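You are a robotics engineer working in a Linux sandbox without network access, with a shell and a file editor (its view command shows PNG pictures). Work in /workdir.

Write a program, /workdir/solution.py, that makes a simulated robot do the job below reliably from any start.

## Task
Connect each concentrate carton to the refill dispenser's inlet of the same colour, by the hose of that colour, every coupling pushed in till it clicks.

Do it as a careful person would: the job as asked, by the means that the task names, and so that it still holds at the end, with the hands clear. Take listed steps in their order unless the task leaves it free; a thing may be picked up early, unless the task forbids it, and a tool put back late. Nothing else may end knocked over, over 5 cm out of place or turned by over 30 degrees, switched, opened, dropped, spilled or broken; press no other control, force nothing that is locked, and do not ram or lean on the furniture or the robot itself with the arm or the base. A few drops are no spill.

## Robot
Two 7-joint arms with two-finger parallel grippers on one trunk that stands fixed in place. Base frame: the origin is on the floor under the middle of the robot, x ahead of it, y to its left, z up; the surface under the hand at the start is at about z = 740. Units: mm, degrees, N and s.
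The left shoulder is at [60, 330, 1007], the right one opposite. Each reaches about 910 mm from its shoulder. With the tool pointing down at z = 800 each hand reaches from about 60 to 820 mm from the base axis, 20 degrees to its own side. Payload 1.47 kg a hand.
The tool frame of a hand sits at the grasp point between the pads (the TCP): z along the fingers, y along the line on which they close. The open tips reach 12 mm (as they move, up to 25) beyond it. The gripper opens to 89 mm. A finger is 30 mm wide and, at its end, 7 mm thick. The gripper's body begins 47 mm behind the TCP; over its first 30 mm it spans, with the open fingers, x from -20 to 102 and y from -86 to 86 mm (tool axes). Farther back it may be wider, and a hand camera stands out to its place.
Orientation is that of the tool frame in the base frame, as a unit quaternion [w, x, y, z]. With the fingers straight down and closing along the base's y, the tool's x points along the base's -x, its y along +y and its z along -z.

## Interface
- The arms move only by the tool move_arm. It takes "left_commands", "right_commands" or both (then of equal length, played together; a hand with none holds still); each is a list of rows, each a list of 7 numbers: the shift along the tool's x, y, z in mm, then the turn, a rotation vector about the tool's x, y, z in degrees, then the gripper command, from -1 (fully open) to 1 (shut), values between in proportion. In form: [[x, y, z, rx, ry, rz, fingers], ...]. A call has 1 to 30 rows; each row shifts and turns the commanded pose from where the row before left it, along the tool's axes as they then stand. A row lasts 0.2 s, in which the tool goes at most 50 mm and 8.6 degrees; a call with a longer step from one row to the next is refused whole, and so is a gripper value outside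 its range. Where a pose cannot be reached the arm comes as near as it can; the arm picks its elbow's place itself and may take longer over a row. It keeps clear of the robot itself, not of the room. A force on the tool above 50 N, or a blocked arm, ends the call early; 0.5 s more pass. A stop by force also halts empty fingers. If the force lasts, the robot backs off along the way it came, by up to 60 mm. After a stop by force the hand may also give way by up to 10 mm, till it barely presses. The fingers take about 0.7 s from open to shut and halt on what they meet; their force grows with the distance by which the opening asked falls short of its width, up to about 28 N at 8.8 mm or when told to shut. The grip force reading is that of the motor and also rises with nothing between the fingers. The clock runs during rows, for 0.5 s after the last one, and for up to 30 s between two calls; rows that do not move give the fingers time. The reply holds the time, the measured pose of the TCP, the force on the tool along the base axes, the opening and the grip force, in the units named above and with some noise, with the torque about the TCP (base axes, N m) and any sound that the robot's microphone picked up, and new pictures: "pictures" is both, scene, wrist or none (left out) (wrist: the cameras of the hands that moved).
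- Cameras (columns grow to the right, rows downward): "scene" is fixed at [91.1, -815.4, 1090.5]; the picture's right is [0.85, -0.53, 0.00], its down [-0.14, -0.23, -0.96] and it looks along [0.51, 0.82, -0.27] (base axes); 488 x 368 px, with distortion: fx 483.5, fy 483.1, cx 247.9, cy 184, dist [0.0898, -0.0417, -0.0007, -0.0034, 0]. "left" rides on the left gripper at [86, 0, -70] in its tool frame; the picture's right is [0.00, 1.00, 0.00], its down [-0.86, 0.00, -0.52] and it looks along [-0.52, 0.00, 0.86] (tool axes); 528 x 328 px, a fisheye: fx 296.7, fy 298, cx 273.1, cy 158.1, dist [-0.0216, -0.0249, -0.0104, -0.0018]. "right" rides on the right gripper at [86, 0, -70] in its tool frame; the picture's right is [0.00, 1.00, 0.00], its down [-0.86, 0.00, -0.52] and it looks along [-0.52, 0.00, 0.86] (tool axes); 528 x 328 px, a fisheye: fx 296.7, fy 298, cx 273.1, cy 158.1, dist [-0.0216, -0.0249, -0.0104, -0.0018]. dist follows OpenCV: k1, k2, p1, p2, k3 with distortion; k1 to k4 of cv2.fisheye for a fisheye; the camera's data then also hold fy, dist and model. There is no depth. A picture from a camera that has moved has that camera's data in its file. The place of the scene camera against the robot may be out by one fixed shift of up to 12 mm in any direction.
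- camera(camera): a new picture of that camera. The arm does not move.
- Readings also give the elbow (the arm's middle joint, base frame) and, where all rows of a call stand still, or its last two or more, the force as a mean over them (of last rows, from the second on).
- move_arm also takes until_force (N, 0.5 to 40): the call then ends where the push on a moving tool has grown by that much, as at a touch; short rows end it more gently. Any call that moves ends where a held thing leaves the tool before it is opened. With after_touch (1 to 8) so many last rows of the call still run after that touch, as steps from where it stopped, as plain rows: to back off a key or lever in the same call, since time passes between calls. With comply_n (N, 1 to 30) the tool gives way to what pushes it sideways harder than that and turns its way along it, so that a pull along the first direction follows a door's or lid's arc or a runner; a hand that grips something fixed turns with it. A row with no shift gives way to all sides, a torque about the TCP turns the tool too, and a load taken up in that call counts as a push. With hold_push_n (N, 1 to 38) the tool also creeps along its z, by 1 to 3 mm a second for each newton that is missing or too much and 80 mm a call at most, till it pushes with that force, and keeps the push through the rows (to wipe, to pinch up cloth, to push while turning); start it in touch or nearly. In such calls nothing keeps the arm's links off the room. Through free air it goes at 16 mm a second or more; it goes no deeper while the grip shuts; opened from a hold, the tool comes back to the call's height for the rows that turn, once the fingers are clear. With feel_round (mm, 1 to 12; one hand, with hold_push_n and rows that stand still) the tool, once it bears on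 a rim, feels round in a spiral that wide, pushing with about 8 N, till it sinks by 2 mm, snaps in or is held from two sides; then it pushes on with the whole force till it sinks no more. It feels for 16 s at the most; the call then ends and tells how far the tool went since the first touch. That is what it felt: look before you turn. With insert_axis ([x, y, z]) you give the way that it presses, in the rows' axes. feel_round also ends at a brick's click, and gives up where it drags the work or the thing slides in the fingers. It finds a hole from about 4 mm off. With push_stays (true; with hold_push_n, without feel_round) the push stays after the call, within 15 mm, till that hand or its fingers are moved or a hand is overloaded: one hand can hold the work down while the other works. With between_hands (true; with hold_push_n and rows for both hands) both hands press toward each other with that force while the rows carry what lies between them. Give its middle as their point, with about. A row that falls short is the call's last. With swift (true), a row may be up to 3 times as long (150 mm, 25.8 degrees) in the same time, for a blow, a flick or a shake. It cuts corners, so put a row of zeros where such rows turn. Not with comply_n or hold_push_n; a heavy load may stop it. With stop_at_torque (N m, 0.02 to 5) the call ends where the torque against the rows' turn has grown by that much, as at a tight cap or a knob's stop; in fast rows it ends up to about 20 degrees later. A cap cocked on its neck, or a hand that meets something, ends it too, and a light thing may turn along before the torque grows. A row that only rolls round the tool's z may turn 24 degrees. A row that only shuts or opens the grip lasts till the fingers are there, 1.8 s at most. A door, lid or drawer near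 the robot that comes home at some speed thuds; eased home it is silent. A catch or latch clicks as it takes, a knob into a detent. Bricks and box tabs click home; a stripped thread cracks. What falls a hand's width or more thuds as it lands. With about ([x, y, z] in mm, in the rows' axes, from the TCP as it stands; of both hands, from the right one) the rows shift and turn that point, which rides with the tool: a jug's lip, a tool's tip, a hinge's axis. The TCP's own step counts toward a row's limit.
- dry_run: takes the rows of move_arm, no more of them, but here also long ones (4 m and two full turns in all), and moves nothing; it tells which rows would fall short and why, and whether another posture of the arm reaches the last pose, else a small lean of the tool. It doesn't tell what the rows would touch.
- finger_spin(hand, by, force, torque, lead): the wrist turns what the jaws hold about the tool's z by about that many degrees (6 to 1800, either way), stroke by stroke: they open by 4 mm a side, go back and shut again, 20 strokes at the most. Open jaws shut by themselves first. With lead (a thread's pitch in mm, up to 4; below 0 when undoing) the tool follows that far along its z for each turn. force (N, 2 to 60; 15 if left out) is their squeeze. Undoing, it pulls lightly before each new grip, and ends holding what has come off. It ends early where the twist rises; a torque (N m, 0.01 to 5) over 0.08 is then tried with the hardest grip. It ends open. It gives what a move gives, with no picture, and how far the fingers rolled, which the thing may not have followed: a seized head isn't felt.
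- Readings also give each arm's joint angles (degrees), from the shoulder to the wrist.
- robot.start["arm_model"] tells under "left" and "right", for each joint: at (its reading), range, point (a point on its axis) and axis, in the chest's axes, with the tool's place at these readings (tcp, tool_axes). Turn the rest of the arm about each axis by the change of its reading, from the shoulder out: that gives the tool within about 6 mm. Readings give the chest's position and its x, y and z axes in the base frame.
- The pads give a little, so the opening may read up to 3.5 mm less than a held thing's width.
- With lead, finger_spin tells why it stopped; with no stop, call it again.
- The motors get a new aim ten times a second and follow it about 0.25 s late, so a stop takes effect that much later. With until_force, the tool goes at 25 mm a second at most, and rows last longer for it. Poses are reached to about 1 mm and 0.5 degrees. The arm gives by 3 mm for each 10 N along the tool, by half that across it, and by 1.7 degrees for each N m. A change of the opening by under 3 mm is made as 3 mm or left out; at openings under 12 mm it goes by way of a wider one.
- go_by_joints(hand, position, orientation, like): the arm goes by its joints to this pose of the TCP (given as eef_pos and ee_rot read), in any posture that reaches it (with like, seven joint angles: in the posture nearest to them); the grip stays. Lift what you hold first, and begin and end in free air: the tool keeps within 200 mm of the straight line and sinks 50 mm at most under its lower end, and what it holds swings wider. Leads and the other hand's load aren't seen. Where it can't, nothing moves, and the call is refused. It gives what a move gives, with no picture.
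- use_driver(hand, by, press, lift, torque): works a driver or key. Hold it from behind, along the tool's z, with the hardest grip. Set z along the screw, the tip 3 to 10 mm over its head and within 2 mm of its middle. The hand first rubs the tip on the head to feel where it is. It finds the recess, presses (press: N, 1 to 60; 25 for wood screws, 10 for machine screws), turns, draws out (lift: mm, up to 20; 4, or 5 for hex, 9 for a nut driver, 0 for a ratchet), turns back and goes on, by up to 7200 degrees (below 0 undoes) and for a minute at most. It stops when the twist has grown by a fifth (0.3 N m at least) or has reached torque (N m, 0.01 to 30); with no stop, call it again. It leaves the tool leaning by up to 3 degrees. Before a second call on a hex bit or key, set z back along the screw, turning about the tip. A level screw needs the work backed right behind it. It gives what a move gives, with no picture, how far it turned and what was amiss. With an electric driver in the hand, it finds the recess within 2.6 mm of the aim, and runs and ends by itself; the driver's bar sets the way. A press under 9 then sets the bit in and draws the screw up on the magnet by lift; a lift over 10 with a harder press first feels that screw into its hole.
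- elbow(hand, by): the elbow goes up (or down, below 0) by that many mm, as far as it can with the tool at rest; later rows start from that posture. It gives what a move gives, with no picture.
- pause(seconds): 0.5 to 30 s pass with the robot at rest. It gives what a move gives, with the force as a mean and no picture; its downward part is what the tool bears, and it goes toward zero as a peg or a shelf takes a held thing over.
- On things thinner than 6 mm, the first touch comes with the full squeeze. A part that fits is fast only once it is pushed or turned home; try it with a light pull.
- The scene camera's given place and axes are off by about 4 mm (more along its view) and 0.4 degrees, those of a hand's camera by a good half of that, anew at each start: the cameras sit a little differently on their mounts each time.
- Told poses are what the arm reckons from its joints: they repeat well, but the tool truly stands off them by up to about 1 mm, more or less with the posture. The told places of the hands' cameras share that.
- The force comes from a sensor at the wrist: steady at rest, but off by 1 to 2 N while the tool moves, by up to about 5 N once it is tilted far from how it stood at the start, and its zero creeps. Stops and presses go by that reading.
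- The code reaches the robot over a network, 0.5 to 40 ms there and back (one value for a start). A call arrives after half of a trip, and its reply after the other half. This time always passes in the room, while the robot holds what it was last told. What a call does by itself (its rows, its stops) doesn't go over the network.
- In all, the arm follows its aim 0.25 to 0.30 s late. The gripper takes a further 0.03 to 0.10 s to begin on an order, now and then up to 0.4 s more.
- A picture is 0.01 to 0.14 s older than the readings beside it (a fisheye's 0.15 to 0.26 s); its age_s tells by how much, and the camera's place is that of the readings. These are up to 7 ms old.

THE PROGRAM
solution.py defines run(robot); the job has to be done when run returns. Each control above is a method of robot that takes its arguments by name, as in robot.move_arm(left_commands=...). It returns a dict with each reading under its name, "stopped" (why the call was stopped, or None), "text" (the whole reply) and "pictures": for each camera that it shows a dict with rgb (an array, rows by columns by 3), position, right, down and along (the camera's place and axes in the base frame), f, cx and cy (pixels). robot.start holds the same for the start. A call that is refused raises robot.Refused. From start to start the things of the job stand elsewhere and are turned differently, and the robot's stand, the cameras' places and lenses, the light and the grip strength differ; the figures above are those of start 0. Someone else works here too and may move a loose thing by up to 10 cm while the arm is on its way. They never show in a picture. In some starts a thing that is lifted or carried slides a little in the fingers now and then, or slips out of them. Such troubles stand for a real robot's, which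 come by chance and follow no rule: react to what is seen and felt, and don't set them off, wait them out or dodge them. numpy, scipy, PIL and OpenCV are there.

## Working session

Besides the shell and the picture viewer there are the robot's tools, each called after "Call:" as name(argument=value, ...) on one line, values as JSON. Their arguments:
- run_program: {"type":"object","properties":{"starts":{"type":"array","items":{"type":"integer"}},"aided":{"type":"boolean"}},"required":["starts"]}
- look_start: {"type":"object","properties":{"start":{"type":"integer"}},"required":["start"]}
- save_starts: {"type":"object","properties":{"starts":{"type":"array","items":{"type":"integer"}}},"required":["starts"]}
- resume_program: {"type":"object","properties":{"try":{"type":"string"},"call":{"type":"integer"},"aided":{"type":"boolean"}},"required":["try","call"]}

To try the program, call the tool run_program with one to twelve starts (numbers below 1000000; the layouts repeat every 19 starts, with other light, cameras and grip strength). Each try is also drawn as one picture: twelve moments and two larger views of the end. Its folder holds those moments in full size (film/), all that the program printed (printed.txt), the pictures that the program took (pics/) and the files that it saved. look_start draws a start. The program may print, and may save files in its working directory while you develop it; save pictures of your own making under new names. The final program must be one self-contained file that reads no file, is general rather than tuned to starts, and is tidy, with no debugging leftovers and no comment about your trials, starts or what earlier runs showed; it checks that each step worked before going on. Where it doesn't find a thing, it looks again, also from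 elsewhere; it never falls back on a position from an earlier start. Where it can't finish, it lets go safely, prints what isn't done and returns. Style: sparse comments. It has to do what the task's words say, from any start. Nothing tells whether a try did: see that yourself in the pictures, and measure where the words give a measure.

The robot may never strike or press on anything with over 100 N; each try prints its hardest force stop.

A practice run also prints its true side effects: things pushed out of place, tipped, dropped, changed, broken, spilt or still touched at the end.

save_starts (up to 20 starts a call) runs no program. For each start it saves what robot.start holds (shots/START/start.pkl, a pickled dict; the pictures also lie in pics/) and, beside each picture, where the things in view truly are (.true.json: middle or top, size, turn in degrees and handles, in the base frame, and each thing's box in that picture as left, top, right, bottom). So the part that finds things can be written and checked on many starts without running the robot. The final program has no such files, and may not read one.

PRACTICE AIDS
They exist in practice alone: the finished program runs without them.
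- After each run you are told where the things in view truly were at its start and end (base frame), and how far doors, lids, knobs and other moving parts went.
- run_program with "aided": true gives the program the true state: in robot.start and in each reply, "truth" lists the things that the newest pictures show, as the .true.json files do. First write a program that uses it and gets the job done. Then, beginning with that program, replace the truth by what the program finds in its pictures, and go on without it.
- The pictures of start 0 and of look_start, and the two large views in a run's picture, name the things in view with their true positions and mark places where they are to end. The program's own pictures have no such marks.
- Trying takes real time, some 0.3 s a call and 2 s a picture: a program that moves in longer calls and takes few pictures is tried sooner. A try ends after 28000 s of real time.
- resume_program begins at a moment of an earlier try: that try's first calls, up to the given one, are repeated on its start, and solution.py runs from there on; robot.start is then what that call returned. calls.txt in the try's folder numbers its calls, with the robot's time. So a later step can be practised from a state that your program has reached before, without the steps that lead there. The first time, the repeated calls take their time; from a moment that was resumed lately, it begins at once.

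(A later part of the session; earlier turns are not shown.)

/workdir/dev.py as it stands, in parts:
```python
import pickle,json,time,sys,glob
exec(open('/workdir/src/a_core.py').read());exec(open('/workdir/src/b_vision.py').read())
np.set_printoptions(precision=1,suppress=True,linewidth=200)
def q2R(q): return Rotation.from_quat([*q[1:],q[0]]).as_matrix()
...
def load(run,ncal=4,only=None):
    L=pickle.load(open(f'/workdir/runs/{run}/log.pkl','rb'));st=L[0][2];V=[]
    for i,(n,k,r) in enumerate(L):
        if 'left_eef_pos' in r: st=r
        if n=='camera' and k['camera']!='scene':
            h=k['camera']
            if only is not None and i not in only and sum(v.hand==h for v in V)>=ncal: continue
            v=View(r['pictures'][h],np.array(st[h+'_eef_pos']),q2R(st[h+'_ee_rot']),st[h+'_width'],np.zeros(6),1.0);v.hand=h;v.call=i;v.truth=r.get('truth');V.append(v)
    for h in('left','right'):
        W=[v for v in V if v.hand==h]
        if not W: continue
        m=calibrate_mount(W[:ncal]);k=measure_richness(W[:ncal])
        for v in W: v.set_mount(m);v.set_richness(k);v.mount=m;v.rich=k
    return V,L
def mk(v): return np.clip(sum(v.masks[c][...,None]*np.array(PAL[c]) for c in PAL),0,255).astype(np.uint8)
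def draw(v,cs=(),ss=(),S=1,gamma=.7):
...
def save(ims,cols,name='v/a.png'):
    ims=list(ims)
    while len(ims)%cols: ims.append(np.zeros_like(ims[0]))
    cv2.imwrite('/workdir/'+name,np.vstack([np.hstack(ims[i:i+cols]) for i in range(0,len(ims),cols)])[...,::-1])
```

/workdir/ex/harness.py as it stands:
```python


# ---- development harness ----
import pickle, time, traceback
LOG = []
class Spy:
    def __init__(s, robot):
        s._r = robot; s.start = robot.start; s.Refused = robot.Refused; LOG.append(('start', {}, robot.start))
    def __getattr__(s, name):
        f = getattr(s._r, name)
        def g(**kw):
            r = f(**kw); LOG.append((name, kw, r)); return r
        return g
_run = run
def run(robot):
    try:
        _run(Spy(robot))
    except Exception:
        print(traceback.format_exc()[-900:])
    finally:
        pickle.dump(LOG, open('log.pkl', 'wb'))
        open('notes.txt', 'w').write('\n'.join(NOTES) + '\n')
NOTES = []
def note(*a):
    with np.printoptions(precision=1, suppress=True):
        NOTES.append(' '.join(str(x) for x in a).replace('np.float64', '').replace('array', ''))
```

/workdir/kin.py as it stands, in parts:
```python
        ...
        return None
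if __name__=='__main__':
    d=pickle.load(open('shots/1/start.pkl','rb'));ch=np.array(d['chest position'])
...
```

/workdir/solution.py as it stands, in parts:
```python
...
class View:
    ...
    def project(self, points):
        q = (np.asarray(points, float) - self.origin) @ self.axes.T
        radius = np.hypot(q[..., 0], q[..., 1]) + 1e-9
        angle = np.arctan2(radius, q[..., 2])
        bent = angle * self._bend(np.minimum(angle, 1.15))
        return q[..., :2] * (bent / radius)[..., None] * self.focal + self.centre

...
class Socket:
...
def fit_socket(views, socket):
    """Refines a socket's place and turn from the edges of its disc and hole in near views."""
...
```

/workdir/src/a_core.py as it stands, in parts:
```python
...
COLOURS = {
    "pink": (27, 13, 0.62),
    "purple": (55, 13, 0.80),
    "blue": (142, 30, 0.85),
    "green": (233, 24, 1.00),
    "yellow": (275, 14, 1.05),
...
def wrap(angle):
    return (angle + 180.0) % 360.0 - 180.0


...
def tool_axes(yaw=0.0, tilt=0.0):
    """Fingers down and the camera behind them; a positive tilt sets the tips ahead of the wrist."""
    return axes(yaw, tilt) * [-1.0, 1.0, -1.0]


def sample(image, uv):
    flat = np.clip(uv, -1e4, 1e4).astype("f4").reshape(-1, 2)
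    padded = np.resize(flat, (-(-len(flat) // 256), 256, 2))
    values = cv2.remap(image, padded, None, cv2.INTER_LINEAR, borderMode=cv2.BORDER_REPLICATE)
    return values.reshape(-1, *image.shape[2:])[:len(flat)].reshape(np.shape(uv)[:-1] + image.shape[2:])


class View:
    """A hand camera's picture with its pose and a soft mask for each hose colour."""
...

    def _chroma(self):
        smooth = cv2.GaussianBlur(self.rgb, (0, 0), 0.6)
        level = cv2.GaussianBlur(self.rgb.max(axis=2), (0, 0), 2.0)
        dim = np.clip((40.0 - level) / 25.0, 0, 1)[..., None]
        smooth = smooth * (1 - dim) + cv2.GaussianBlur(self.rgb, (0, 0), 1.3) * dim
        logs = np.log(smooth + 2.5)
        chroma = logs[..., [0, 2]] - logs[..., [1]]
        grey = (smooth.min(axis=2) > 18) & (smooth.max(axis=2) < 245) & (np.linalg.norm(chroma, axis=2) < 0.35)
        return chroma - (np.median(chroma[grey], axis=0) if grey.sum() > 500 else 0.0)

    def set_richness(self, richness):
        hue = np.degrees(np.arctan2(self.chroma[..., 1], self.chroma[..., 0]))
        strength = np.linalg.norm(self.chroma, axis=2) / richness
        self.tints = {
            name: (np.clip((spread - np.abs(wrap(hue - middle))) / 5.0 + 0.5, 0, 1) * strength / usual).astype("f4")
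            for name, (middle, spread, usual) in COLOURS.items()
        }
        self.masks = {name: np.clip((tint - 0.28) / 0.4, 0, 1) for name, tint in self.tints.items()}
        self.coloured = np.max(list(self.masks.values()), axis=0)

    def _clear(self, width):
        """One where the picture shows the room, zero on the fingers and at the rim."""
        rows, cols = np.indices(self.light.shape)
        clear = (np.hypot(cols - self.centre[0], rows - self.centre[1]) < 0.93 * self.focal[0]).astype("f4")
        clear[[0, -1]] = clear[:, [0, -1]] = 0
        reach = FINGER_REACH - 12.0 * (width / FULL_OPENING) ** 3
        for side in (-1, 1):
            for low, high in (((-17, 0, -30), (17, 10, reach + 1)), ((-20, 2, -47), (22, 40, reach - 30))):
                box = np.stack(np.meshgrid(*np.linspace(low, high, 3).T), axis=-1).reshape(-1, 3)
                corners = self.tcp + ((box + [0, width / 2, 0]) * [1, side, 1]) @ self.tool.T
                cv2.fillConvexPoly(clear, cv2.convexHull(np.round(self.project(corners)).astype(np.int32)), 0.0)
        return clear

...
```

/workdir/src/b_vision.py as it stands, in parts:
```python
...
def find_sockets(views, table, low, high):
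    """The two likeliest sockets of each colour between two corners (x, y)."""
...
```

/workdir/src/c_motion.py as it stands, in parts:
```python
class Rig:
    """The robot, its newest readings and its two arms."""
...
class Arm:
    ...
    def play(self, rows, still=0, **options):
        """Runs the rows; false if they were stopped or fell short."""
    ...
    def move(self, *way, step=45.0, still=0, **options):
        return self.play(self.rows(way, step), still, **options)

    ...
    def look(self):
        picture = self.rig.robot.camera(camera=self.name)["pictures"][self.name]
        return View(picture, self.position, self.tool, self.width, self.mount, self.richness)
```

View /workdir/runs/010_start0/film.png

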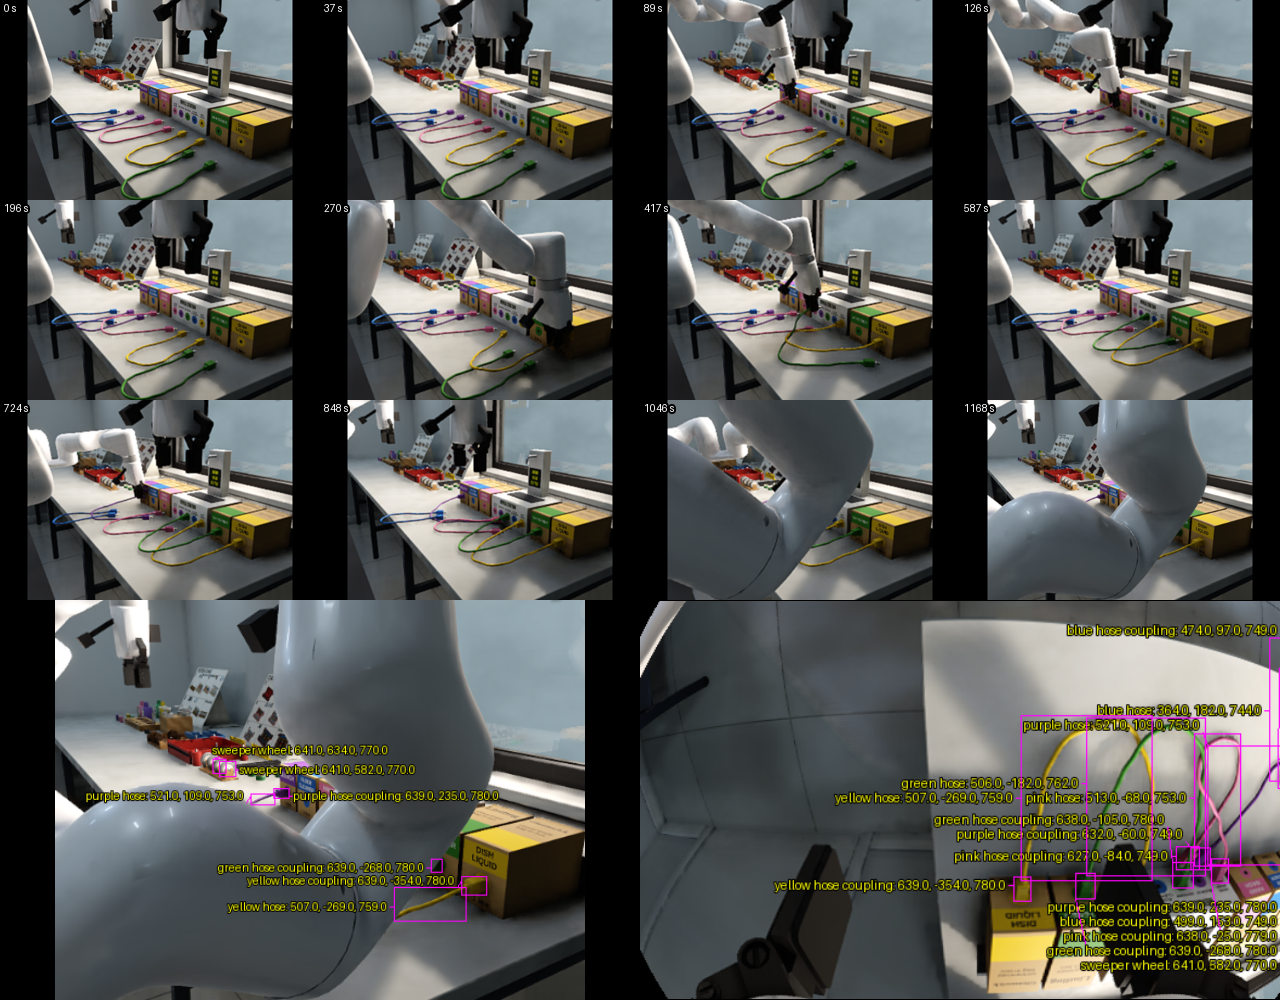

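```bash
cd /workdir && ls -la --time-style=full-iso runs/010_start*/{solution.py,log.pkl} && cat > t6.py <<'EOF'
from dev import *
V,L=load('010_start0',4,only=set(range(38,60))|set(range(362,385))|set(range(631,660)))
print([(v.call,v.hand[0]) for v in V]);print(V[0].mount,V[0].rich,V[-1].mount,V[-1].rich)
T=[]
for a,col,c in((38,'pink',[650,55,780]),(362,'green',[650,-265,780]),(631,'blue',[650,145,780])):
    W=[v for v in V if v.call>=a][:3];s=fit_socket(W,Socket(col,np.array(c,float)));print(s,[v.picture['age_s'] for v in W])
    for v in W:
        im=draw(v,[],[s,],3);u=(v.project(s.centre)*3).astype(int);T.append(im[u[1]-150:u[1]+150,u[0]-170:u[0]+170])
save(T,3)
EOF
python3 t6.py
```

```text
-rw-r--r-- 1 agent agent 140966491 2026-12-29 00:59:44.994813126 +0000 runs/010_start0/log.pkl
-rw-r--r-- 1 agent agent     43283 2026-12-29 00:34:25.635850042 +0000 runs/010_start0/solution.py
-rw-r--r-- 1 agent agent 145080695 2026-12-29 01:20:33.038858741 +0000 runs/010_start15/log.pkl
-rw-r--r-- 1 agent agent     43283 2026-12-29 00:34:25.496276130 +0000 runs/010_start15/solution.py
-rw-r--r-- 1 agent agent 135235841 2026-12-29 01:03:35.158821539 +0000 runs/010_start7/log.pkl
-rw-r--r-- 1 agent agent     43283 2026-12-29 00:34:25.521233699 +0000 runs/010_start7/solution.py
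[(3, 'r'), (5, 'r'), (7, 'r'), (9, 'r'), (11, 'l'), (13, 'l'), (15, 'l'), (17, 'l'), (40, 'l'), (42, 'l'), (44, 'l'), (52, 'l'), (54, 'l'), (56, 'l'), (59, 'l'), (364, 'r'), (366, 'r'), (368, 'r'), (371, 'r'), (373, 'r'), (375, 'r'), (377, 'r'), (384, 'r'), (633, 'l'), (635, 'l'), (637, 'l'), (640, 'l'), (642, 'l'), (644, 'l'), (646, 'l'), (651, 'r'), (653, 'r'), (655, 'r'), (657, 'r')]
[-1.5  1.7 -2.1  0.   0.  -0.2] 1.0932385921478271 [-1.5  1.7 -2.1  0.   0.  -0.2] 1.0932385921478271
Socket(colour='pink', centre=array([644. ,  56.4, 783.7]), yaw=np.float64(-0.5487040963337944), score=np.float32(1.0), plugged=False) [0.249, 0.255, 0.231]
Socket(colour='green', centre=array([ 657.3, -266.5,  773.8]), yaw=np.float64(-0.09262762074230402), score=np.float32(1.0), plugged=False) [0.173, 0.189, 0.172]
Socket(colour='blue', centre=array([653.1, 145.3, 776.2]), yaw=np.float64(0.3884367285183814), score=np.float32(1.0), plugged=False) [0.227, 0.244, 0.24]
```

View /workdir/v/a.png

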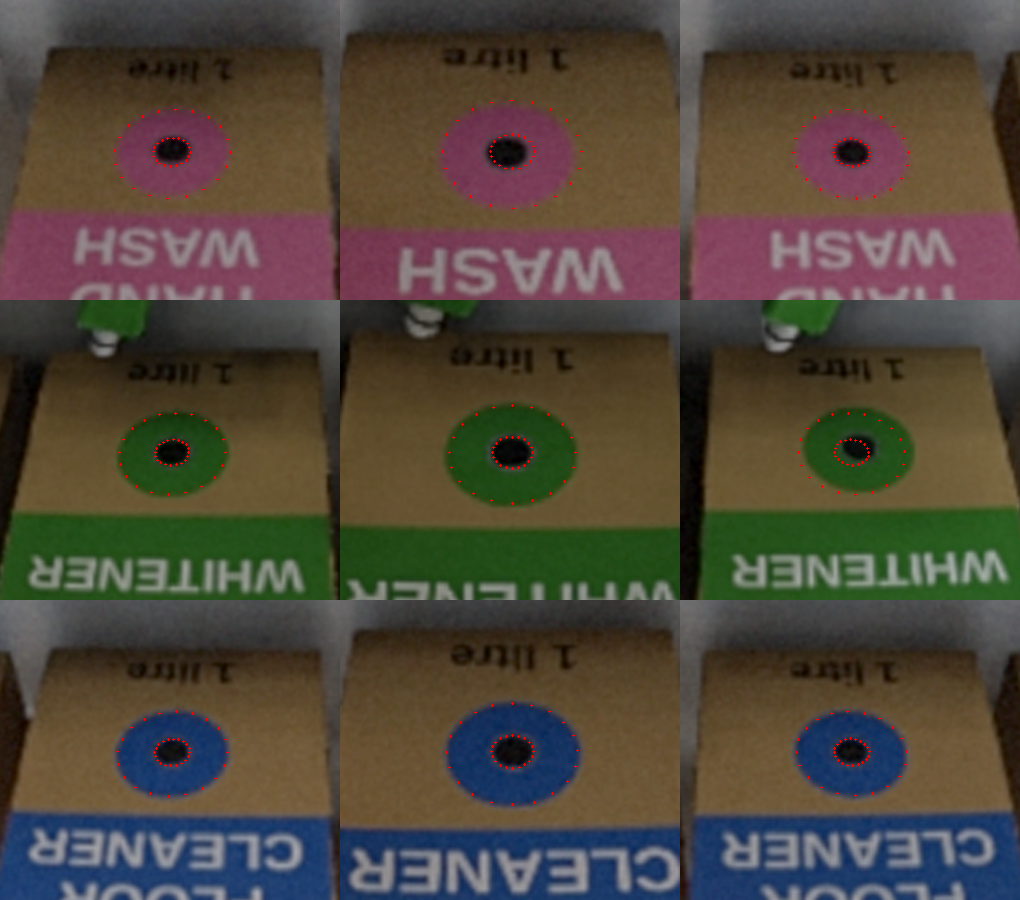

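```bash
cd /workdir && cat > t7.py <<'EOF'
from dev import *
np.set_printoptions(precision=2)
L=pickle.load(open('runs/010_start0/log.pkl','rb'))
for i,(n,k,r) in enumerate(L):
    if n=='camera' and (38<=i<60 or 362<=i<380 or 631<=i<648):
        h=k['camera'];p=r['pictures'][h];R=q2R(st[h+'_ee_rot']);o=R.T@(np.array(p['position'])-st[h+'_eef_pos'])
        T=np.array([p['right'],p['down'],p['along']])@R
        print(i,h,st['time'],round(st['time']-t0,1),len(rows),st[h+'_eef_pos'],o,T[2]*57.3,st[h+'_joint angles'],r['text'][:60] if i<41 else '')
    if 'left_eef_pos' in r:
        t0=st['time'] if i else 0;st=r;rows=k.get('left_commands',k.get('right_commands'))
print(p.keys(), {k:v for k,v in p.items() if k!='rgb'})
EOF
python3 t7.py; sed -n 1,12p runs/010_start0/calls.txt | cut -c1-150
```

```text
40 left 52.1 1.5 3 [572.4, 81.4, 874.8] [ 84.63  -0.4  -70.12] [-29.56  -0.01  49.09] [148.2, -41.7, -109.3, 108.9, -56.3, 57.2, -117.2] taken
42 left 53.1 1.0 2 [598.4, 55.8, 850.7] [ 84.58  -0.34 -69.82] [-29.66  -0.16  49.03] [157.6, -47.4, -115.4, 101.0, -60.0, 58.4, -115.9] 
44 left 54.3 1.2 2 [573.7, 31.3, 876.1] [ 84.77  -0.54 -69.94] [-29.58   0.03  49.08] [158.5, -43.7, -113.0, 102.4, -56.4, 59.6, -114.1] 
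52 left 65.2 1.2 3 [573.6, 81.6, 879.4] [ 84.77  -0.5  -69.95] [-29.59   0.04  49.07] [148.0, -41.6, -108.8, 108.6, -56.1, 57.8, -117.5] 
54 left 66.3 1.1 2 [598.1, 57.0, 854.0] [ 84.68  -0.57 -69.84] [-29.61  -0.05  49.06] [157.3, -47.1, -115.1, 101.0, -59.8, 58.7, -115.5] 
56 left 67.5 1.2 2 [573.4, 30.9, 880.0] [ 84.51  -0.4  -70.19] [-29.54   0.03  49.1 ] [158.4, -43.4, -112.7, 102.2, -56.1, 60.1, -114.3] 
59 left 69.8 0.9 2 [561.3, -24.4, 899.4] [ 84.8   -0.22 -70.22] [-29.6    0.04  49.06] [165.6, -46.0, -111.4, 96.1, -56.5, 64.3, -117.2] 
364 right 474.8 1.1 3 [573.9, -239.2, 876.2] [ 85.85   0.76 -70.58] [-29.65   0.07  49.03] [-96.8, -36.8, 101.2, 122.3, 49.8, 46.9, 156.8] 
366 right 475.9 1.1 2 [597.8, -265.5, 849.8] [ 85.47   0.78 -70.49] [-29.5    0.01  49.12] [-108.1, -40.0, 109.1, 118.3, 53.3, 46.0, 151.8] 
368 right 476.9 1.0 2 [573.1, -290.0, 876.2] [ 85.56   1.21 -70.51] [-29.53  -0.07  49.1 ] [-101.4, -35.4, 100.5, 123.6, 49.6, 46.7, 150.6] 
371 right 479.3 1.0 2 [607.5, -276.2, 899.3] [ 86.18   0.92 -70.42] [-29.64  -0.04  49.04] [-104.4, -45.2, 99.0, 113.1, 50.8, 55.8, 172.4] 
373 right 480.5 1.2 3 [610.8, -234.9, 853.3] [ 86.34   1.05 -70.49] [-29.63   0.01  49.04] [-104.6, -49.5, 105.3, 112.4, 55.6, 52.4, 174.9] 
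375 right 481.7 1.2 3 [586.3, -310.5, 853.1] [ 86.39   0.95 -70.47] [-29.64  -0.    49.04] [-106.0, -45.7, 102.0, 120.5, 56.8, 49.5, 164.6] 
377 right 483.0 1.3 3 [607.2, -275.5, 824.5] [ 85.96   0.83 -70.92] [-29.64   0.03  49.03] [-109.4, -49.4, 108.8, 115.5, 58.9, 48.1, 168.4] 
633 left 826.8 1.2 3 [573.1, 170.7, 875.8] [ 84.78  -0.28 -69.85] [-29.64  -0.03  49.04] [131.8, -92.1, -73.7, 115.4, -96.2, 100.3, -115.0] 
635 left 828.6 1.8 2 [597.8, 146.2, 849.8] [ 84.67  -0.24 -70.34] [-29.6   -0.01  49.06] [137.8, -92.8, -77.0, 109.2, -99.8, 98.4, -115.5] 
637 left 829.6 1.0 2 [572.7, 122.3, 876.6] [ 84.43  -0.3  -70.07] [-29.52  -0.03  49.11] [139.6, -90.4, -74.5, 111.1, -96.2, 100.3, -111.3] 
640 left 832.3 0.9 2 [487.4, 159.1, 899.0] [ 84.48   0.07 -70.04] [-29.65   0.01  49.03] [124.9, -95.8, -68.1, 130.0, -89.2, 102.0, -135.3] 
642 left 834.3 2.0 3 [498.0, 199.1, 853.1] [ 84.63   0.24 -69.77] [-29.67  -0.    49.02] [115.9, -97.2, -75.3, 133.1, -93.1, 96.3, -141.1] 
644 left 835.5 1.2 3 [460.7, 128.0, 854.1] [ 84.58   0.27 -69.91] [-29.7   -0.03  49.01] [125.3, -95.0, -75.4, 135.0, -92.8, 96.3, -129.5] 
646 left 836.7 1.2 3 [487.4, 159.0, 823.2] [ 84.9    0.   -70.06] [-29.68  -0.01  49.01] [120.6, -97.4, -80.0, 133.7, -97.0, 93.9, -135.7] 
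dict_keys(['position', 'right', 'down', 'along', 'f', 'cx', 'cy', 'fy', 'dist', 'model', 'age_s', 'rgb']) {'position': array([401.6, 205.3, 874.3]), 'right': array([ 0.47,  0.88, -0.  ]), 'down': array([ 0.64, -0.34,  0.68]), 'along': array([ 0.6 , -0.32, -0.73]), 'f': 296.7, 'cx': 273.1, 'cy': 158.1, 'fy': 298.0, 'dist': array([-0.02, -0.02, -0.01, -0.  ]), 'model': 'fisheye', 'age_s': 0.253}
1 2.1 s move_arm
2 4.9 s move_arm
3 4.9 s camera
4 6.7 s move_arm
5 6.7 s camera
6 9.1 s move_arm
7 9.1 s camera
8 10.9 s move_arm
9 10.9 s camera
10 13.6 s move_arm
11 13.6 s camera
12 16.0 s move_arm
```

```bash
cd /workdir && for s in 7 15; do echo == $s; grep -v '^socket' runs/010_start$s/notes.txt | sed 's/stopped in row.*//' | cut -c1-130; done
```

```text
== 7
-- 38 right yellow [ 605.7 -137.3  748.4] -28 to -253 cost 2.5
coupling [ 606.  -136.9  748.7] ypr [-29.1   1.   -0.3] 0.99 entry 0.0 0.0
heard snap push 22 first 10.1 depth 19.7 [-22.3  -1.2   3.8]
-- 106 right yellow [658.1 -75.5 746.7] 26 to -85 cost -1.1
coupling [656.6 -74.7 748.8] ypr [25.3  3.8 -0.3] 1.0 entry -10.0 0.5
heard snap push 20 first 6.3 depth 15.9 [-19.9  -3.7   2.4]
-- 174 left pink [609.5  23.  751.2] 1 to 74 cost 2.9
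coupling [612.2  23.2 746.9] ypr [ 0.9  4.7 -1.4] 1.0 entry 0.0 0.0
heard snap push 18 first 4.1 depth 13.0 [-18.3   4.9   3.3]
-- 239 left blue [640.  242.7 748.6] 6 to -46 cost 3.8
coupling [641.4 244.  748.2] ypr [ 5.6  2.4 -0.7] 0.99 entry 0.0 0.0
carry stopped [651.5 -45.5 829.2] [ 0.3 -0.1 -1.2] None
carry stopped [654.  -44.2 824.7] [ 0.5 -0.2 -1.1] None
carry stopped [657.1 -41.8 820.8] [ 0.3 -0.1 -1.4] None
FAILED
-- 289 right green [ 579.7 -304.9  748.4] -24 to -166 cost 5.9
coupling [ 579.  -303.8  750.3] ypr [-23.6   0.6   1.3] 0.97 entry 0.0 0.0
no click: push 38 depth 10.0 first 7.384735535993173
felt [17.2 -0.1 -4.4] 
no click: push 19 depth 19.1 first 16.884735535993173
felt [16.3 -4.   4.4] None None
heard snap push 17 first 15.7 depth 21.0 [-17.1   1.2  -1.5]
-- 395 right green [ 648.7 -170.1  750.7] -15 to -7 cost -0.2
coupling [ 650.9 -170.4  747.4] ypr [-16.5   3.3  -2.1] 0.78 entry 0.0 2.5
carry stopped [ 637.  -167.8  801.5] [-2.3  0.6 -4.8] 
carry stopped [ 637.8 -128.4  809.9] [-0.5 -1.7 -5.9] 
carry stopped [ 637.8 -127.   810.6] [-0.8 -3.4 -5.9] 
FAILED
-- 441 left purple [658.2  75.2 750.4] 7 to 32 cost 6.5
coupling [658.8  75.8 750.6] ypr [5.6 4.  0.4] 0.65 entry -22.5 1.2
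carry stopped [647.9  75.  787.2] [-0.4 -0.2 -3.4] 
carry stopped [645.7  72.6 787.8] [-1.8 -1.4 -4.7] 
carry stopped [646.1  73.  788. ] [-0.9 -1.7 -5.3] 
FAILED
-- 487 left pink [656.5 116.1 749.7] -5 to 152 cost 2.2
coupling [656.5 116.7 749.6] ypr [-3.8  1.3  1.1] 0.99 entry 25.0 6.0
heard snap push 15 first 3.8 depth 13.2 [-15.4   2.8   3.5]
-- 554 left blue [606.4 217.9 748.5] 38 to 242 cost 6.7
coupling [607.5 217.8 748.9] ypr [39.8  2.6  3. ] 0.99 entry 0.0 0.0
heard snap push 22 first 4.3 depth 15.7 [-21.6   3.3   2.4]
-- 621 right blue [653.4 -12.5 750.6] -32 to -48 cost 1.9
coupling [653.5 -11.1 749.5] ypr [-33.2  -3.2  -1.8] 0.98 entry -7.5 0.3
no click: push 39 depth 18.6 first 7.397309051291245
felt [16.2  0.8 -1.8] 
no click: push 39 depth 18.8 first 16.197309051291313
felt [17.1  0.9 -1.5] 
no click: push 39 depth 18.6 first 16.997309051291268
FAILED
-- 741 left purple [621.6 149.9 747.8] 4 to 332 cost 6.8
coupling [619.3 150.2 751.2] ypr [ 3.8  6.1 -0.4] 0.64 entry 0.0 0.0
carry stopped [612.9 204.8 843.1] [-0.7 -1.9 -4.9] 
carry stopped [644.9 332.  841.9] [-3.1 -0.9 -4. ] 
carry stopped [649.1 331.7 821. ] [-3.6 -1.6 -4. ] 
carry stopped [649.4 331.3 820.7] [-4.  -1.2 -3.4] 
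FAILED
-- 790 left blue [626.9  99.7 749. ] -39 to -46 cost 8.0
coupling [626.2 101.  749.5] ypr [-39.8   2.4  -3.6] 0.92 entry -50.0 3.2
carry stopped [619.6 107.  840.3] [ 0.4  0.8 -5.7] 
carry stopped [624.3  65.3 839.8] [ 0.4  5.3 -5.3] 
carry stopped [628.   52.5 838.1] [-0.4  5.9 -4.6] 
FAILED
-- 838 right green [ 663.6 -130.7  749.8] -24 to -5 cost 9.7
coupling [ 664.9 -129.3  748. ] ypr [-22.1   3.9   1.5] 0.98 entry 0.0 inf
FAILED
-- 876 right green [ 663.6 -131.1  749.7] -24 to -6 cost 12.6
coupling [ 663.5 -128.6  750. ] ypr [-22.3   3.9   1.2] 0.98 entry 0.0 inf
FAILED
-- 914 left purple [653.3 344.2 786.3] 32 to 334 cost 20.5
FAILED
-- 942 left purple [652.5 343.6 787.6] 32 to 334 cost 23.5
FAILED
== 15
-- 38 left pink [506.9  58.9 748.9] -14 to 155 cost 1.4
coupling [506.1  58.5 748.7] ypr [-14.3   2.1   2.5] 1.0 entry -5.0 0.2
heard snap push 19 first 6.5 depth 17.5 [-18.6   1.    3.7]
-- 108 right green [ 438.  -227.6  748.7] -39 to -4 cost 2.3
coupling [ 440.  -226.8  747.6] ypr [-39.1   0.8  -2.3] 0.98 entry 0.0 0.0
no click: push 15 depth -3.8 first -3.9750203662650847
felt [2.5 0.2 6. ] 
heard snap push 33 first 0.9 depth 14.5 [-33.1  -3.9   6.4]
-- 193 right green [ 400.  -268.4  747.9] -64 to -163 cost -1.4
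coupling [ 402.1 -267.5  747.3] ypr [-65.    0.6  -1.9] 0.99 entry 0.0 0.0
heard snap push 19 first 3.9 depth 14.8 [-19.   -1.    4.4]
-- 263 right yellow [454.1 -65.4 748.9] -36 to -256 cost 3.2
backed 10.04955038991784
coupling [453.8 -64.1 749.5] ypr [-35.3  -1.   -0.3] 1.0 entry 17.5 1.0
no click: push 16 depth 2.1 first 1.7834011129806353
felt [ 8.5 -1.2  2.4] 
no click: push 39 depth 16.1 first 8.569446765007084
felt [12.3 -9.9  5.7] None None
no click: push 36 depth 19.4 first 13.50295912806651
FAILED
-- 396 left pink [486.8  -9.3 745.7] -28 to 77 cost -0.7
coupling [487.9 -11.  746. ] ypr [-28.3   1.6  -2.7] 0.77 entry -67.5 6.2
carry stopped [476.8  -6.2 798.1] [-7.   0.8 -1.7] 
carry stopped [478.9  17.7 816.6] [-3.3 -1.4  0.1] 
no click: push 38 depth 12.0 first 3.221818942594723
felt [ 9.8 -0.5 -0.4] None None
no click: push 39 depth 13.0 first 9.721818942594723
felt [11.1  1.8 -0.1] 
no click: push 38 depth 12.3 first 11.021818942594678
FAILED
-- 526 left pink [478.7 -23.4 746.6] -34 to 74 cost 1.7
coupling [479.7 -24.4 747.3] ypr [-35.9   2.5  -2.4] 0.64 entry 0.0 0.0
carry stopped [483.2  66.3 842. ] [ 0.6 -5.3 -2.4] 
carry stopped [482.7  67.5 842.4] [ 0.7 -5.5 -2.3] 
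carry stopped [482.9  68.3 841.9] [ 0.9 -6.  -2.4] 
FAILED
-- 573 left purple [416.5 247.9 750.3] 40 to 338 cost 3.6
backed 11.133249033442212
coupling [416.4 249.4 750.6] ypr [40.2  6.3  0.6] 0.91 entry 0.0 0.0
heard snap push 21 first 3.8 depth 13.8 [-21.1   2.8   2.1]
-- 655 left purple [451.8 238.  753. ] -76 to 38 cost -0.7
coupling [449.6 236.6 751.4] ypr [-74.3 -11.7   9.2] 1.0 entry 0.0 0.0
heard snap push 28 first 3.8 depth 15.1 [-28.1   2.8   4.5]
-- 727 left blue [467.8 336.3 750.3] -14 to -43 cost 5.3
coupling [467.3 336.6 749.6] ypr [-13.2   2.3   2.5] 0.87 entry -22.5 2.1
no click: push 16 depth -3.3 first -3.461626790884452
felt [ 4.5 -1.5  4.9] 
no click: push 38 depth 7.2 first 4.438373209115639
felt [ 4.2 -0.6  4.6] 
no click: push 39 depth 7.6 first 4.338373209115616
FAILED
-- 844 right yellow [ 490.1 -273.7  746.7] -33 to -259 cost 20.1
backed -0.6389188283179692
coupling [ 489.8 -273.5  748.7] ypr [-33.8   1.5   0.6] 0.92 entry -37.5 13.0
blocked at [ 1.  -0.7 26.4]
slide blocked at [-27.1  19.9  23.1]
FAILED
-- 897 left pink [513.  -35.8 747.1] -33 to 76 cost 11.8
coupling [514.1 -36.2 747.2] ypr [-31.2   3.3  -1.7] 0.75 entry -60.0 3.9
slide blocked at [-34.   18.2  -0.6]
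FAILED
-- 938 left blue [461.7 274.  750. ] 50 to 245 cost 8.2
coupling [461.9 276.3 748.1] ypr [49.3  1.9  1.9] 0.41 entry -10.0 0.5
heard snap push 24 first 3.6 depth 14.2 [-24.2   3.9   4.1]
-- 1005 left pink [511.4 -36.1 749.6] -32 to 76 cost 12.4
coupling [513.2 -36.1 747.1] ypr [-31.9   0.5  -0.2] 0.89 entry -67.5 4.9
slide blocked at [-32.4  17.8  -0.2]
FAILED
-- 1046 left pink [512.2 -34.6 747.1] -31 to 76 cost 14.6
coupling [514.3 -36.6 746.3] ypr [-31.5   1.6  -0. ] 0.68 entry -65.0 4.0
slide blocked at [-30.1  15.4  -1. ]
FAILED
-- 1087 left pink [512.4 -35.  747.8] -31 to 77 cost 20.2
coupling [514.2 -36.9 746.1] ypr [-32.1   3.1  -2.8] 0.96 entry 0.0 6.6
blocked at [-3.  -2.4 13.6]
FAILED
-- 1127 left pink [511.5 -37.3 747.7] -32 to 76 cost 17.4
coupling [511.7 -37.6 748.9] ypr [-32.7   2.8  -0.8] 0.96 entry 2.5 1.5
blocked at [-1.4 -1.3  2.8]
carry stopped [503.8 -30.1 776. ] [-0.2  0.3 -0.7] 
carry stopped [502.2 -26.6 779. ] [-1.6 -1.  -1. ] 
carry stopped [501.1 -25.4 780.1] [-2.  -1.5 -1.1] 
FAILED
```

```bash
cd /workdir && cat > top.py <<'EOF'
from dev import *
# top.py run [max] : top-down mosaics of each survey
def top(W,face,mid,res=1.6,z=752):
    X,Y=np.meshgrid(np.arange(face+15,face-330,-res),np.arange(mid+410,mid-400,-res),indexing='ij');P=np.stack([X,Y,X*0+z],-1)
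    best=np.full(X.shape,1e9);im=np.zeros(X.shape+(3,))
    for v in W:
        uv=v.project(P);d=np.linalg.norm(P-v.origin-[110,0,0],axis=-1)+1e6*(sample(v.clear,uv)<.99)
        m=d<best;im[m]=sample(v.rgb,uv)[m];best=np.minimum(best,d)
    return (255*(im/255)**.75).astype(np.uint8)
if __name__=='__main__':
    run=sys.argv[1];L=pickle.load(open(f'runs/{run}/log.pkl','rb'));G=[];last=-99
    for i,(n,k,r) in enumerate(L):
        if 'left_eef_pos' in r: st=r
        if n=='camera' and k['camera']!='scene' and i>18:
            h=k['camera']
            if abs(st[h+'_eef_pos'][2]-990)<4:
                if i-last>8: G.append([])
                last=i;v=View(r['pictures'][h],np.array(st[h+'_eef_pos']),q2R(st[h+'_ee_rot']),st[h+'_width'],np.zeros(6),1.0);v.call=i;G[-1].append(v)
    face=max(v.tcp[0] for v in G[0])+100;mid=np.mean([v.tcp[1] for v in G[0]])
    T=[]
    for W in G[:int(sys.argv[2]) if len(sys.argv)>2 else 12]:
        im=top(W,face,mid);cv2.putText(im,str(W[-1].call),(3,205),0,.5,(255,0,0));T.append(im)
    save(T,3)
EOF
python3 top.py 010_start7 15
```

```text
(no output)
```

View /workdir/v/a.png

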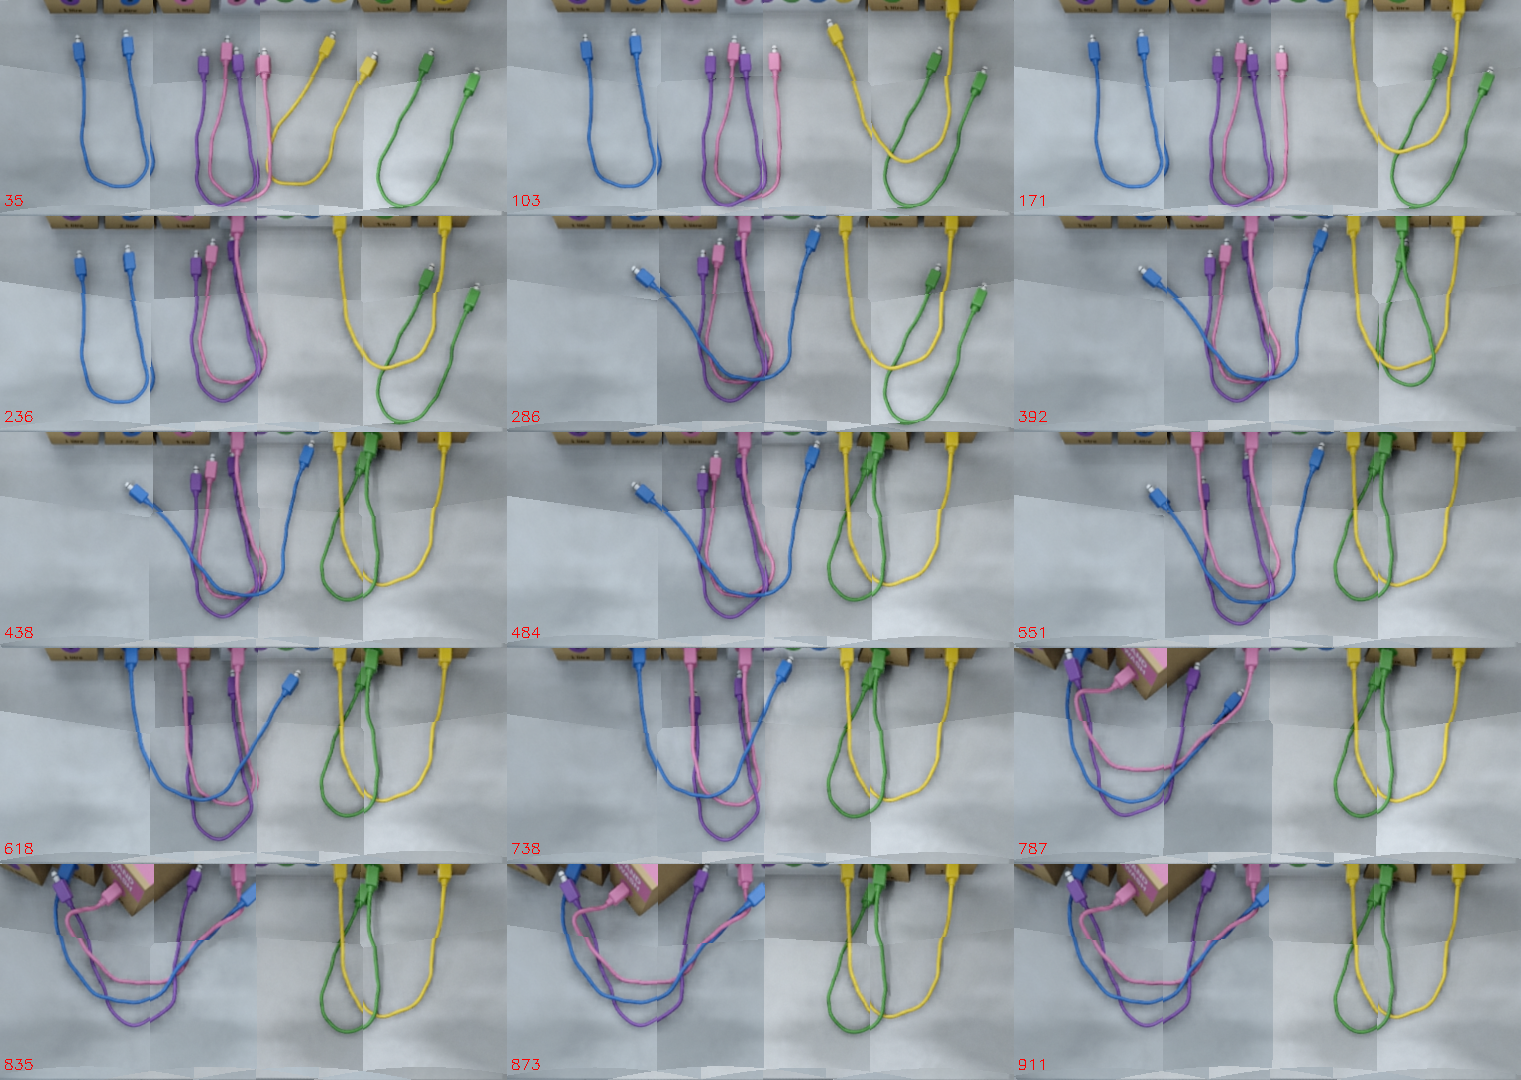

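```bash
cd /workdir && cat > t8.py <<'EOF'
from top import *
T=[]
for s in range(19):
    W=[]
    for k in (s,s+19,s+38):
        d=pickle.load(open(f'shots/{k}/start.pkl','rb'))
        for h in('left','right'):
            W.append(View(d['pictures'][h],np.array(d[h+'_eef_pos']),q2R(d[h+'_ee_rot']),88.7,np.zeros(6),1.0))
    S=find_sockets(W,740,(480,-450),(800,450));face=np.median([k.centre[0] for k in S]);ys=[k.centre[1] for k in S];mid=(min(ys)+max(ys))/2
    X,Y=np.meshgrid(np.arange(face+10,face-380,-2.1),np.arange(mid+420,mid-420,-2.1),indexing='ij');P=np.stack([X,Y,X*0+745],-1)
    best=np.full(X.shape,1e9);im=np.zeros(X.shape+(3,))
    for v in W:
        uv=v.project(P);d=np.linalg.norm(P-v.origin,axis=-1)+1e6*(sample(v.clear,uv)<.99);m=d<best;im[m]=sample(v.rgb,uv)[m];best=np.minimum(best,d)
    im=(255*(im/255)**.75).astype(np.uint8)
    for k in S: cv2.circle(im,(int((mid+420-k.centre[1])/2.1),5),5,PAL[k.colour],-1)
    cv2.putText(im,f'{s} f{face:.0f} m{mid:.0f}',(3,180),0,.45,(255,0,0));T.append(im)
save(T,4)
EOF
python3 t8.py
```

```text
(no output)
```

View /workdir/v/a.png

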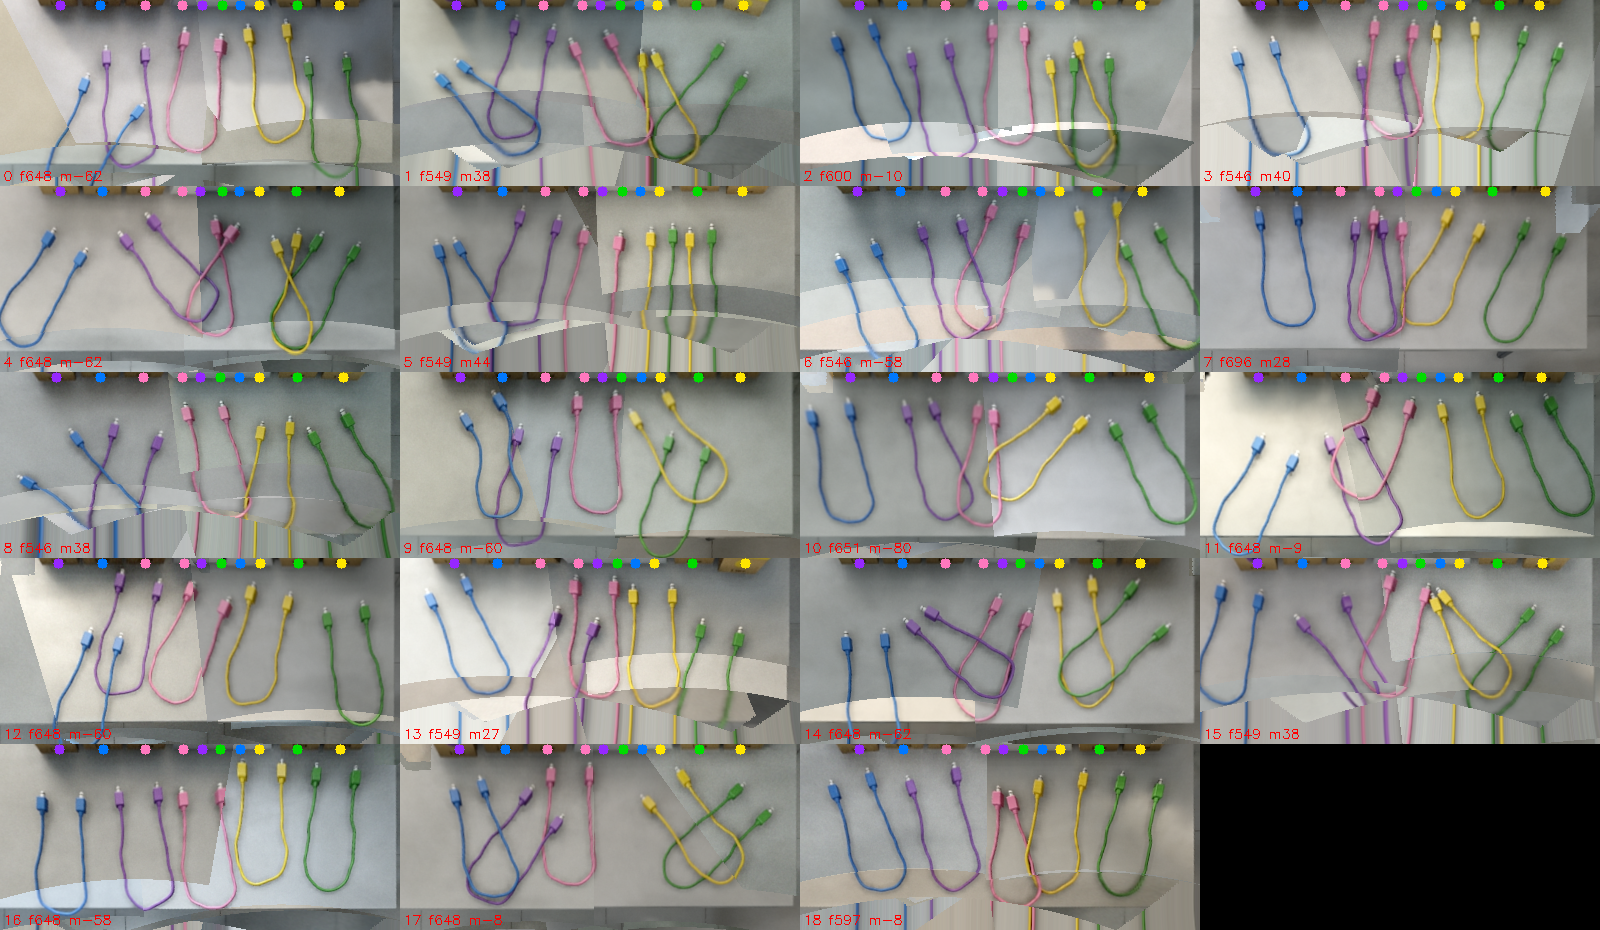

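```bash
cd /workdir && cat > t9.py <<'EOF'
from dev import *
V,L=load('010_start0',4,only=set(range(520,530))|set(range(640,647))|set(range(786,796))|set(range(40,80)))
T=[]
for a in (520,640,786):
    W=[v for v in V if v.call>=a]
    for v in (W[0],W[3]):
        T+=[draw(v,gamma=1)[:230,90:450],mk(v)[:230,90:450]]
        u=(150,273);print(v.call,v.rgb[u],v.chroma[u],np.percentile(v.rgb.max(-1),[50,90,99]))
save(T,4)
EOF
python3 t9.py
```

```text
521 [74. 74. 75.] [-0.  0.] [131. 195. 237.]
527 [177. 147. 187.] [0.2 0.3] [135. 182. 208.]
640 [146. 141. 138.] [ 0. -0.] [154. 211. 247.]
646 [143. 171. 218.] [-0.2  0.3] [157. 191. 221.]
788 [174. 170. 165.] [ 0. -0.] [170. 235. 253.]
794 [196. 218. 251.] [-0.1  0.2] [198. 232. 251.]
```

View /workdir/v/a.png

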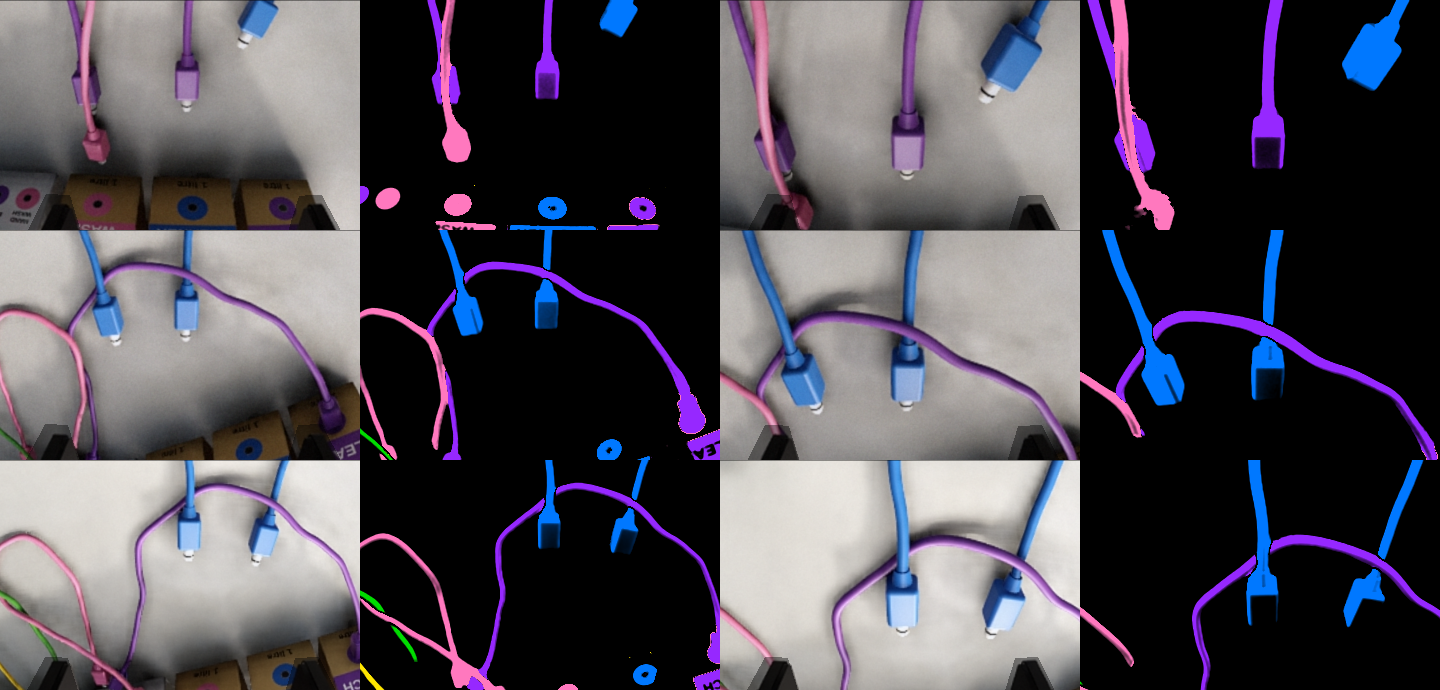

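```bash
cd /workdir && python3 - <<'EOF'
s=open('src/a_core.py').read()
a=s.index('    def _chroma('); b=s.index('    def _clear')
s=s[:a]+'''    def _chroma(self):
        """Log colour ratios against the light's own cast."""
        smooth = cv2.GaussianBlur(self.rgb, (0, 0), 0.6)
        level = cv2.GaussianBlur(self.rgb.max(axis=2), (0, 0), 2.0)
        dim = np.clip((40.0 - level) / 25.0, 0, 1)[..., None]
        smooth = smooth * (1 - dim) + cv2.GaussianBlur(self.rgb, (0, 0), 1.3) * dim
        logs = np.log(smooth + 2.5)
        chroma = logs[..., [0, 2]] - logs[..., [1]]
        grey = (smooth.min(axis=2) > 18) & (smooth.max(axis=2) < 245) & (np.linalg.norm(chroma, axis=2) < 0.35)
        if grey.sum() > 500:
            chroma -= np.median(chroma[grey], axis=0)
        coarse = np.where(np.linalg.norm(chroma, axis=2, keepdims=True) < 0.25, chroma, 0.0)[::4, ::4]
        cast = [cv2.medianBlur(np.uint8(128.5 + 400 * coarse[..., k]), 25) for k in (0, 1)]
        return chroma - (cv2.resize(np.dstack(cast), chroma.shape[1::-1]) - np.float32(128)) / 400

    def set_richness(self, richness):
        hue = np.degrees(np.arctan2(self.chroma[..., 1], self.chroma[..., 0]))
        # Glare adds white, so a bright pixel needs less colour to count.
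        darkest = cv2.GaussianBlur(self.rgb.min(axis=2), (0, 0), 0.8)
        glare = np.clip(2.6 * darkest / np.percentile(darkest, 80), 1.0, 2.8)
        strength = np.linalg.norm(self.chroma, axis=2) * glare / richness
        self.tints = {
            name: (np.clip((spread - np.abs(wrap(hue - middle))) / 5.0 + 0.5, 0, 1) * strength / usual).astype("f4")
            for name, (middle, spread, usual) in COLOURS.items()
        }
        self.masks = {name: np.clip((tint - 0.3) / 0.4, 0, 1) for name, tint in self.tints.items()}
        self.coloured = np.max(list(self.masks.values()), axis=0)

'''+s[b:]
open('src/a_core.py','w').write(s)
EOF
cat > t9.py <<'EOF'
from dev import *
V,L=load('010_start0',4,only={521,527,646,794,788,377})
W=[v for v in V if v.call>20];print([round(v.rich,2) for v in W])
for s,k in((26,3),(37,9),(1,4),(11,8)):
    V,L=load(f'008_start{s}');W.append(V[k]);print(V[k].rich)
for s,h in((0,'right'),(55,'right')):
    d=pickle.load(open(f'shots/{s}/start.pkl','rb'));W.append(View(d['pictures'][h],np.array(d[h+'_eef_pos']),q2R(d[h+'_ee_rot']),88.7,np.zeros(6),1.1))
save([np.hstack([draw(v,gamma=1)[:220,130:500],mk(v)[:220,130:500]]) for v in W],2)
EOF
python3 t9.py
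cat > ex/e6.py <<'EOF'


def run(robot):
    rig = Rig(robot); r, l = rig.arms
    r.move((np.array([560.0, -265, 900]), tool_axes(0, 12)))
    for k, (off, step) in enumerate((([573, -240, 876], 45), ([598, -265, 850], 45), ([573, -290, 876], 45), ([598, -265, 850], 15), ([573, -240, 876], 15), ([450, -100, 990], 45))):
        r.move((np.array(off, float), tool_axes(0, 12)), step=step, still=1)
        for j in range(4):
            r.look(); r.play([], still=1)
EOF
cat src/a_core.py src/c_motion.py ex/e6.py ex/harness.py > solution.py
```

```text
[1.26, 1.29, 1.29, 1.29, 1.26, 1.26]
1.204709768295288
1.5
1.2836320400238037
1.4302363395690918
```

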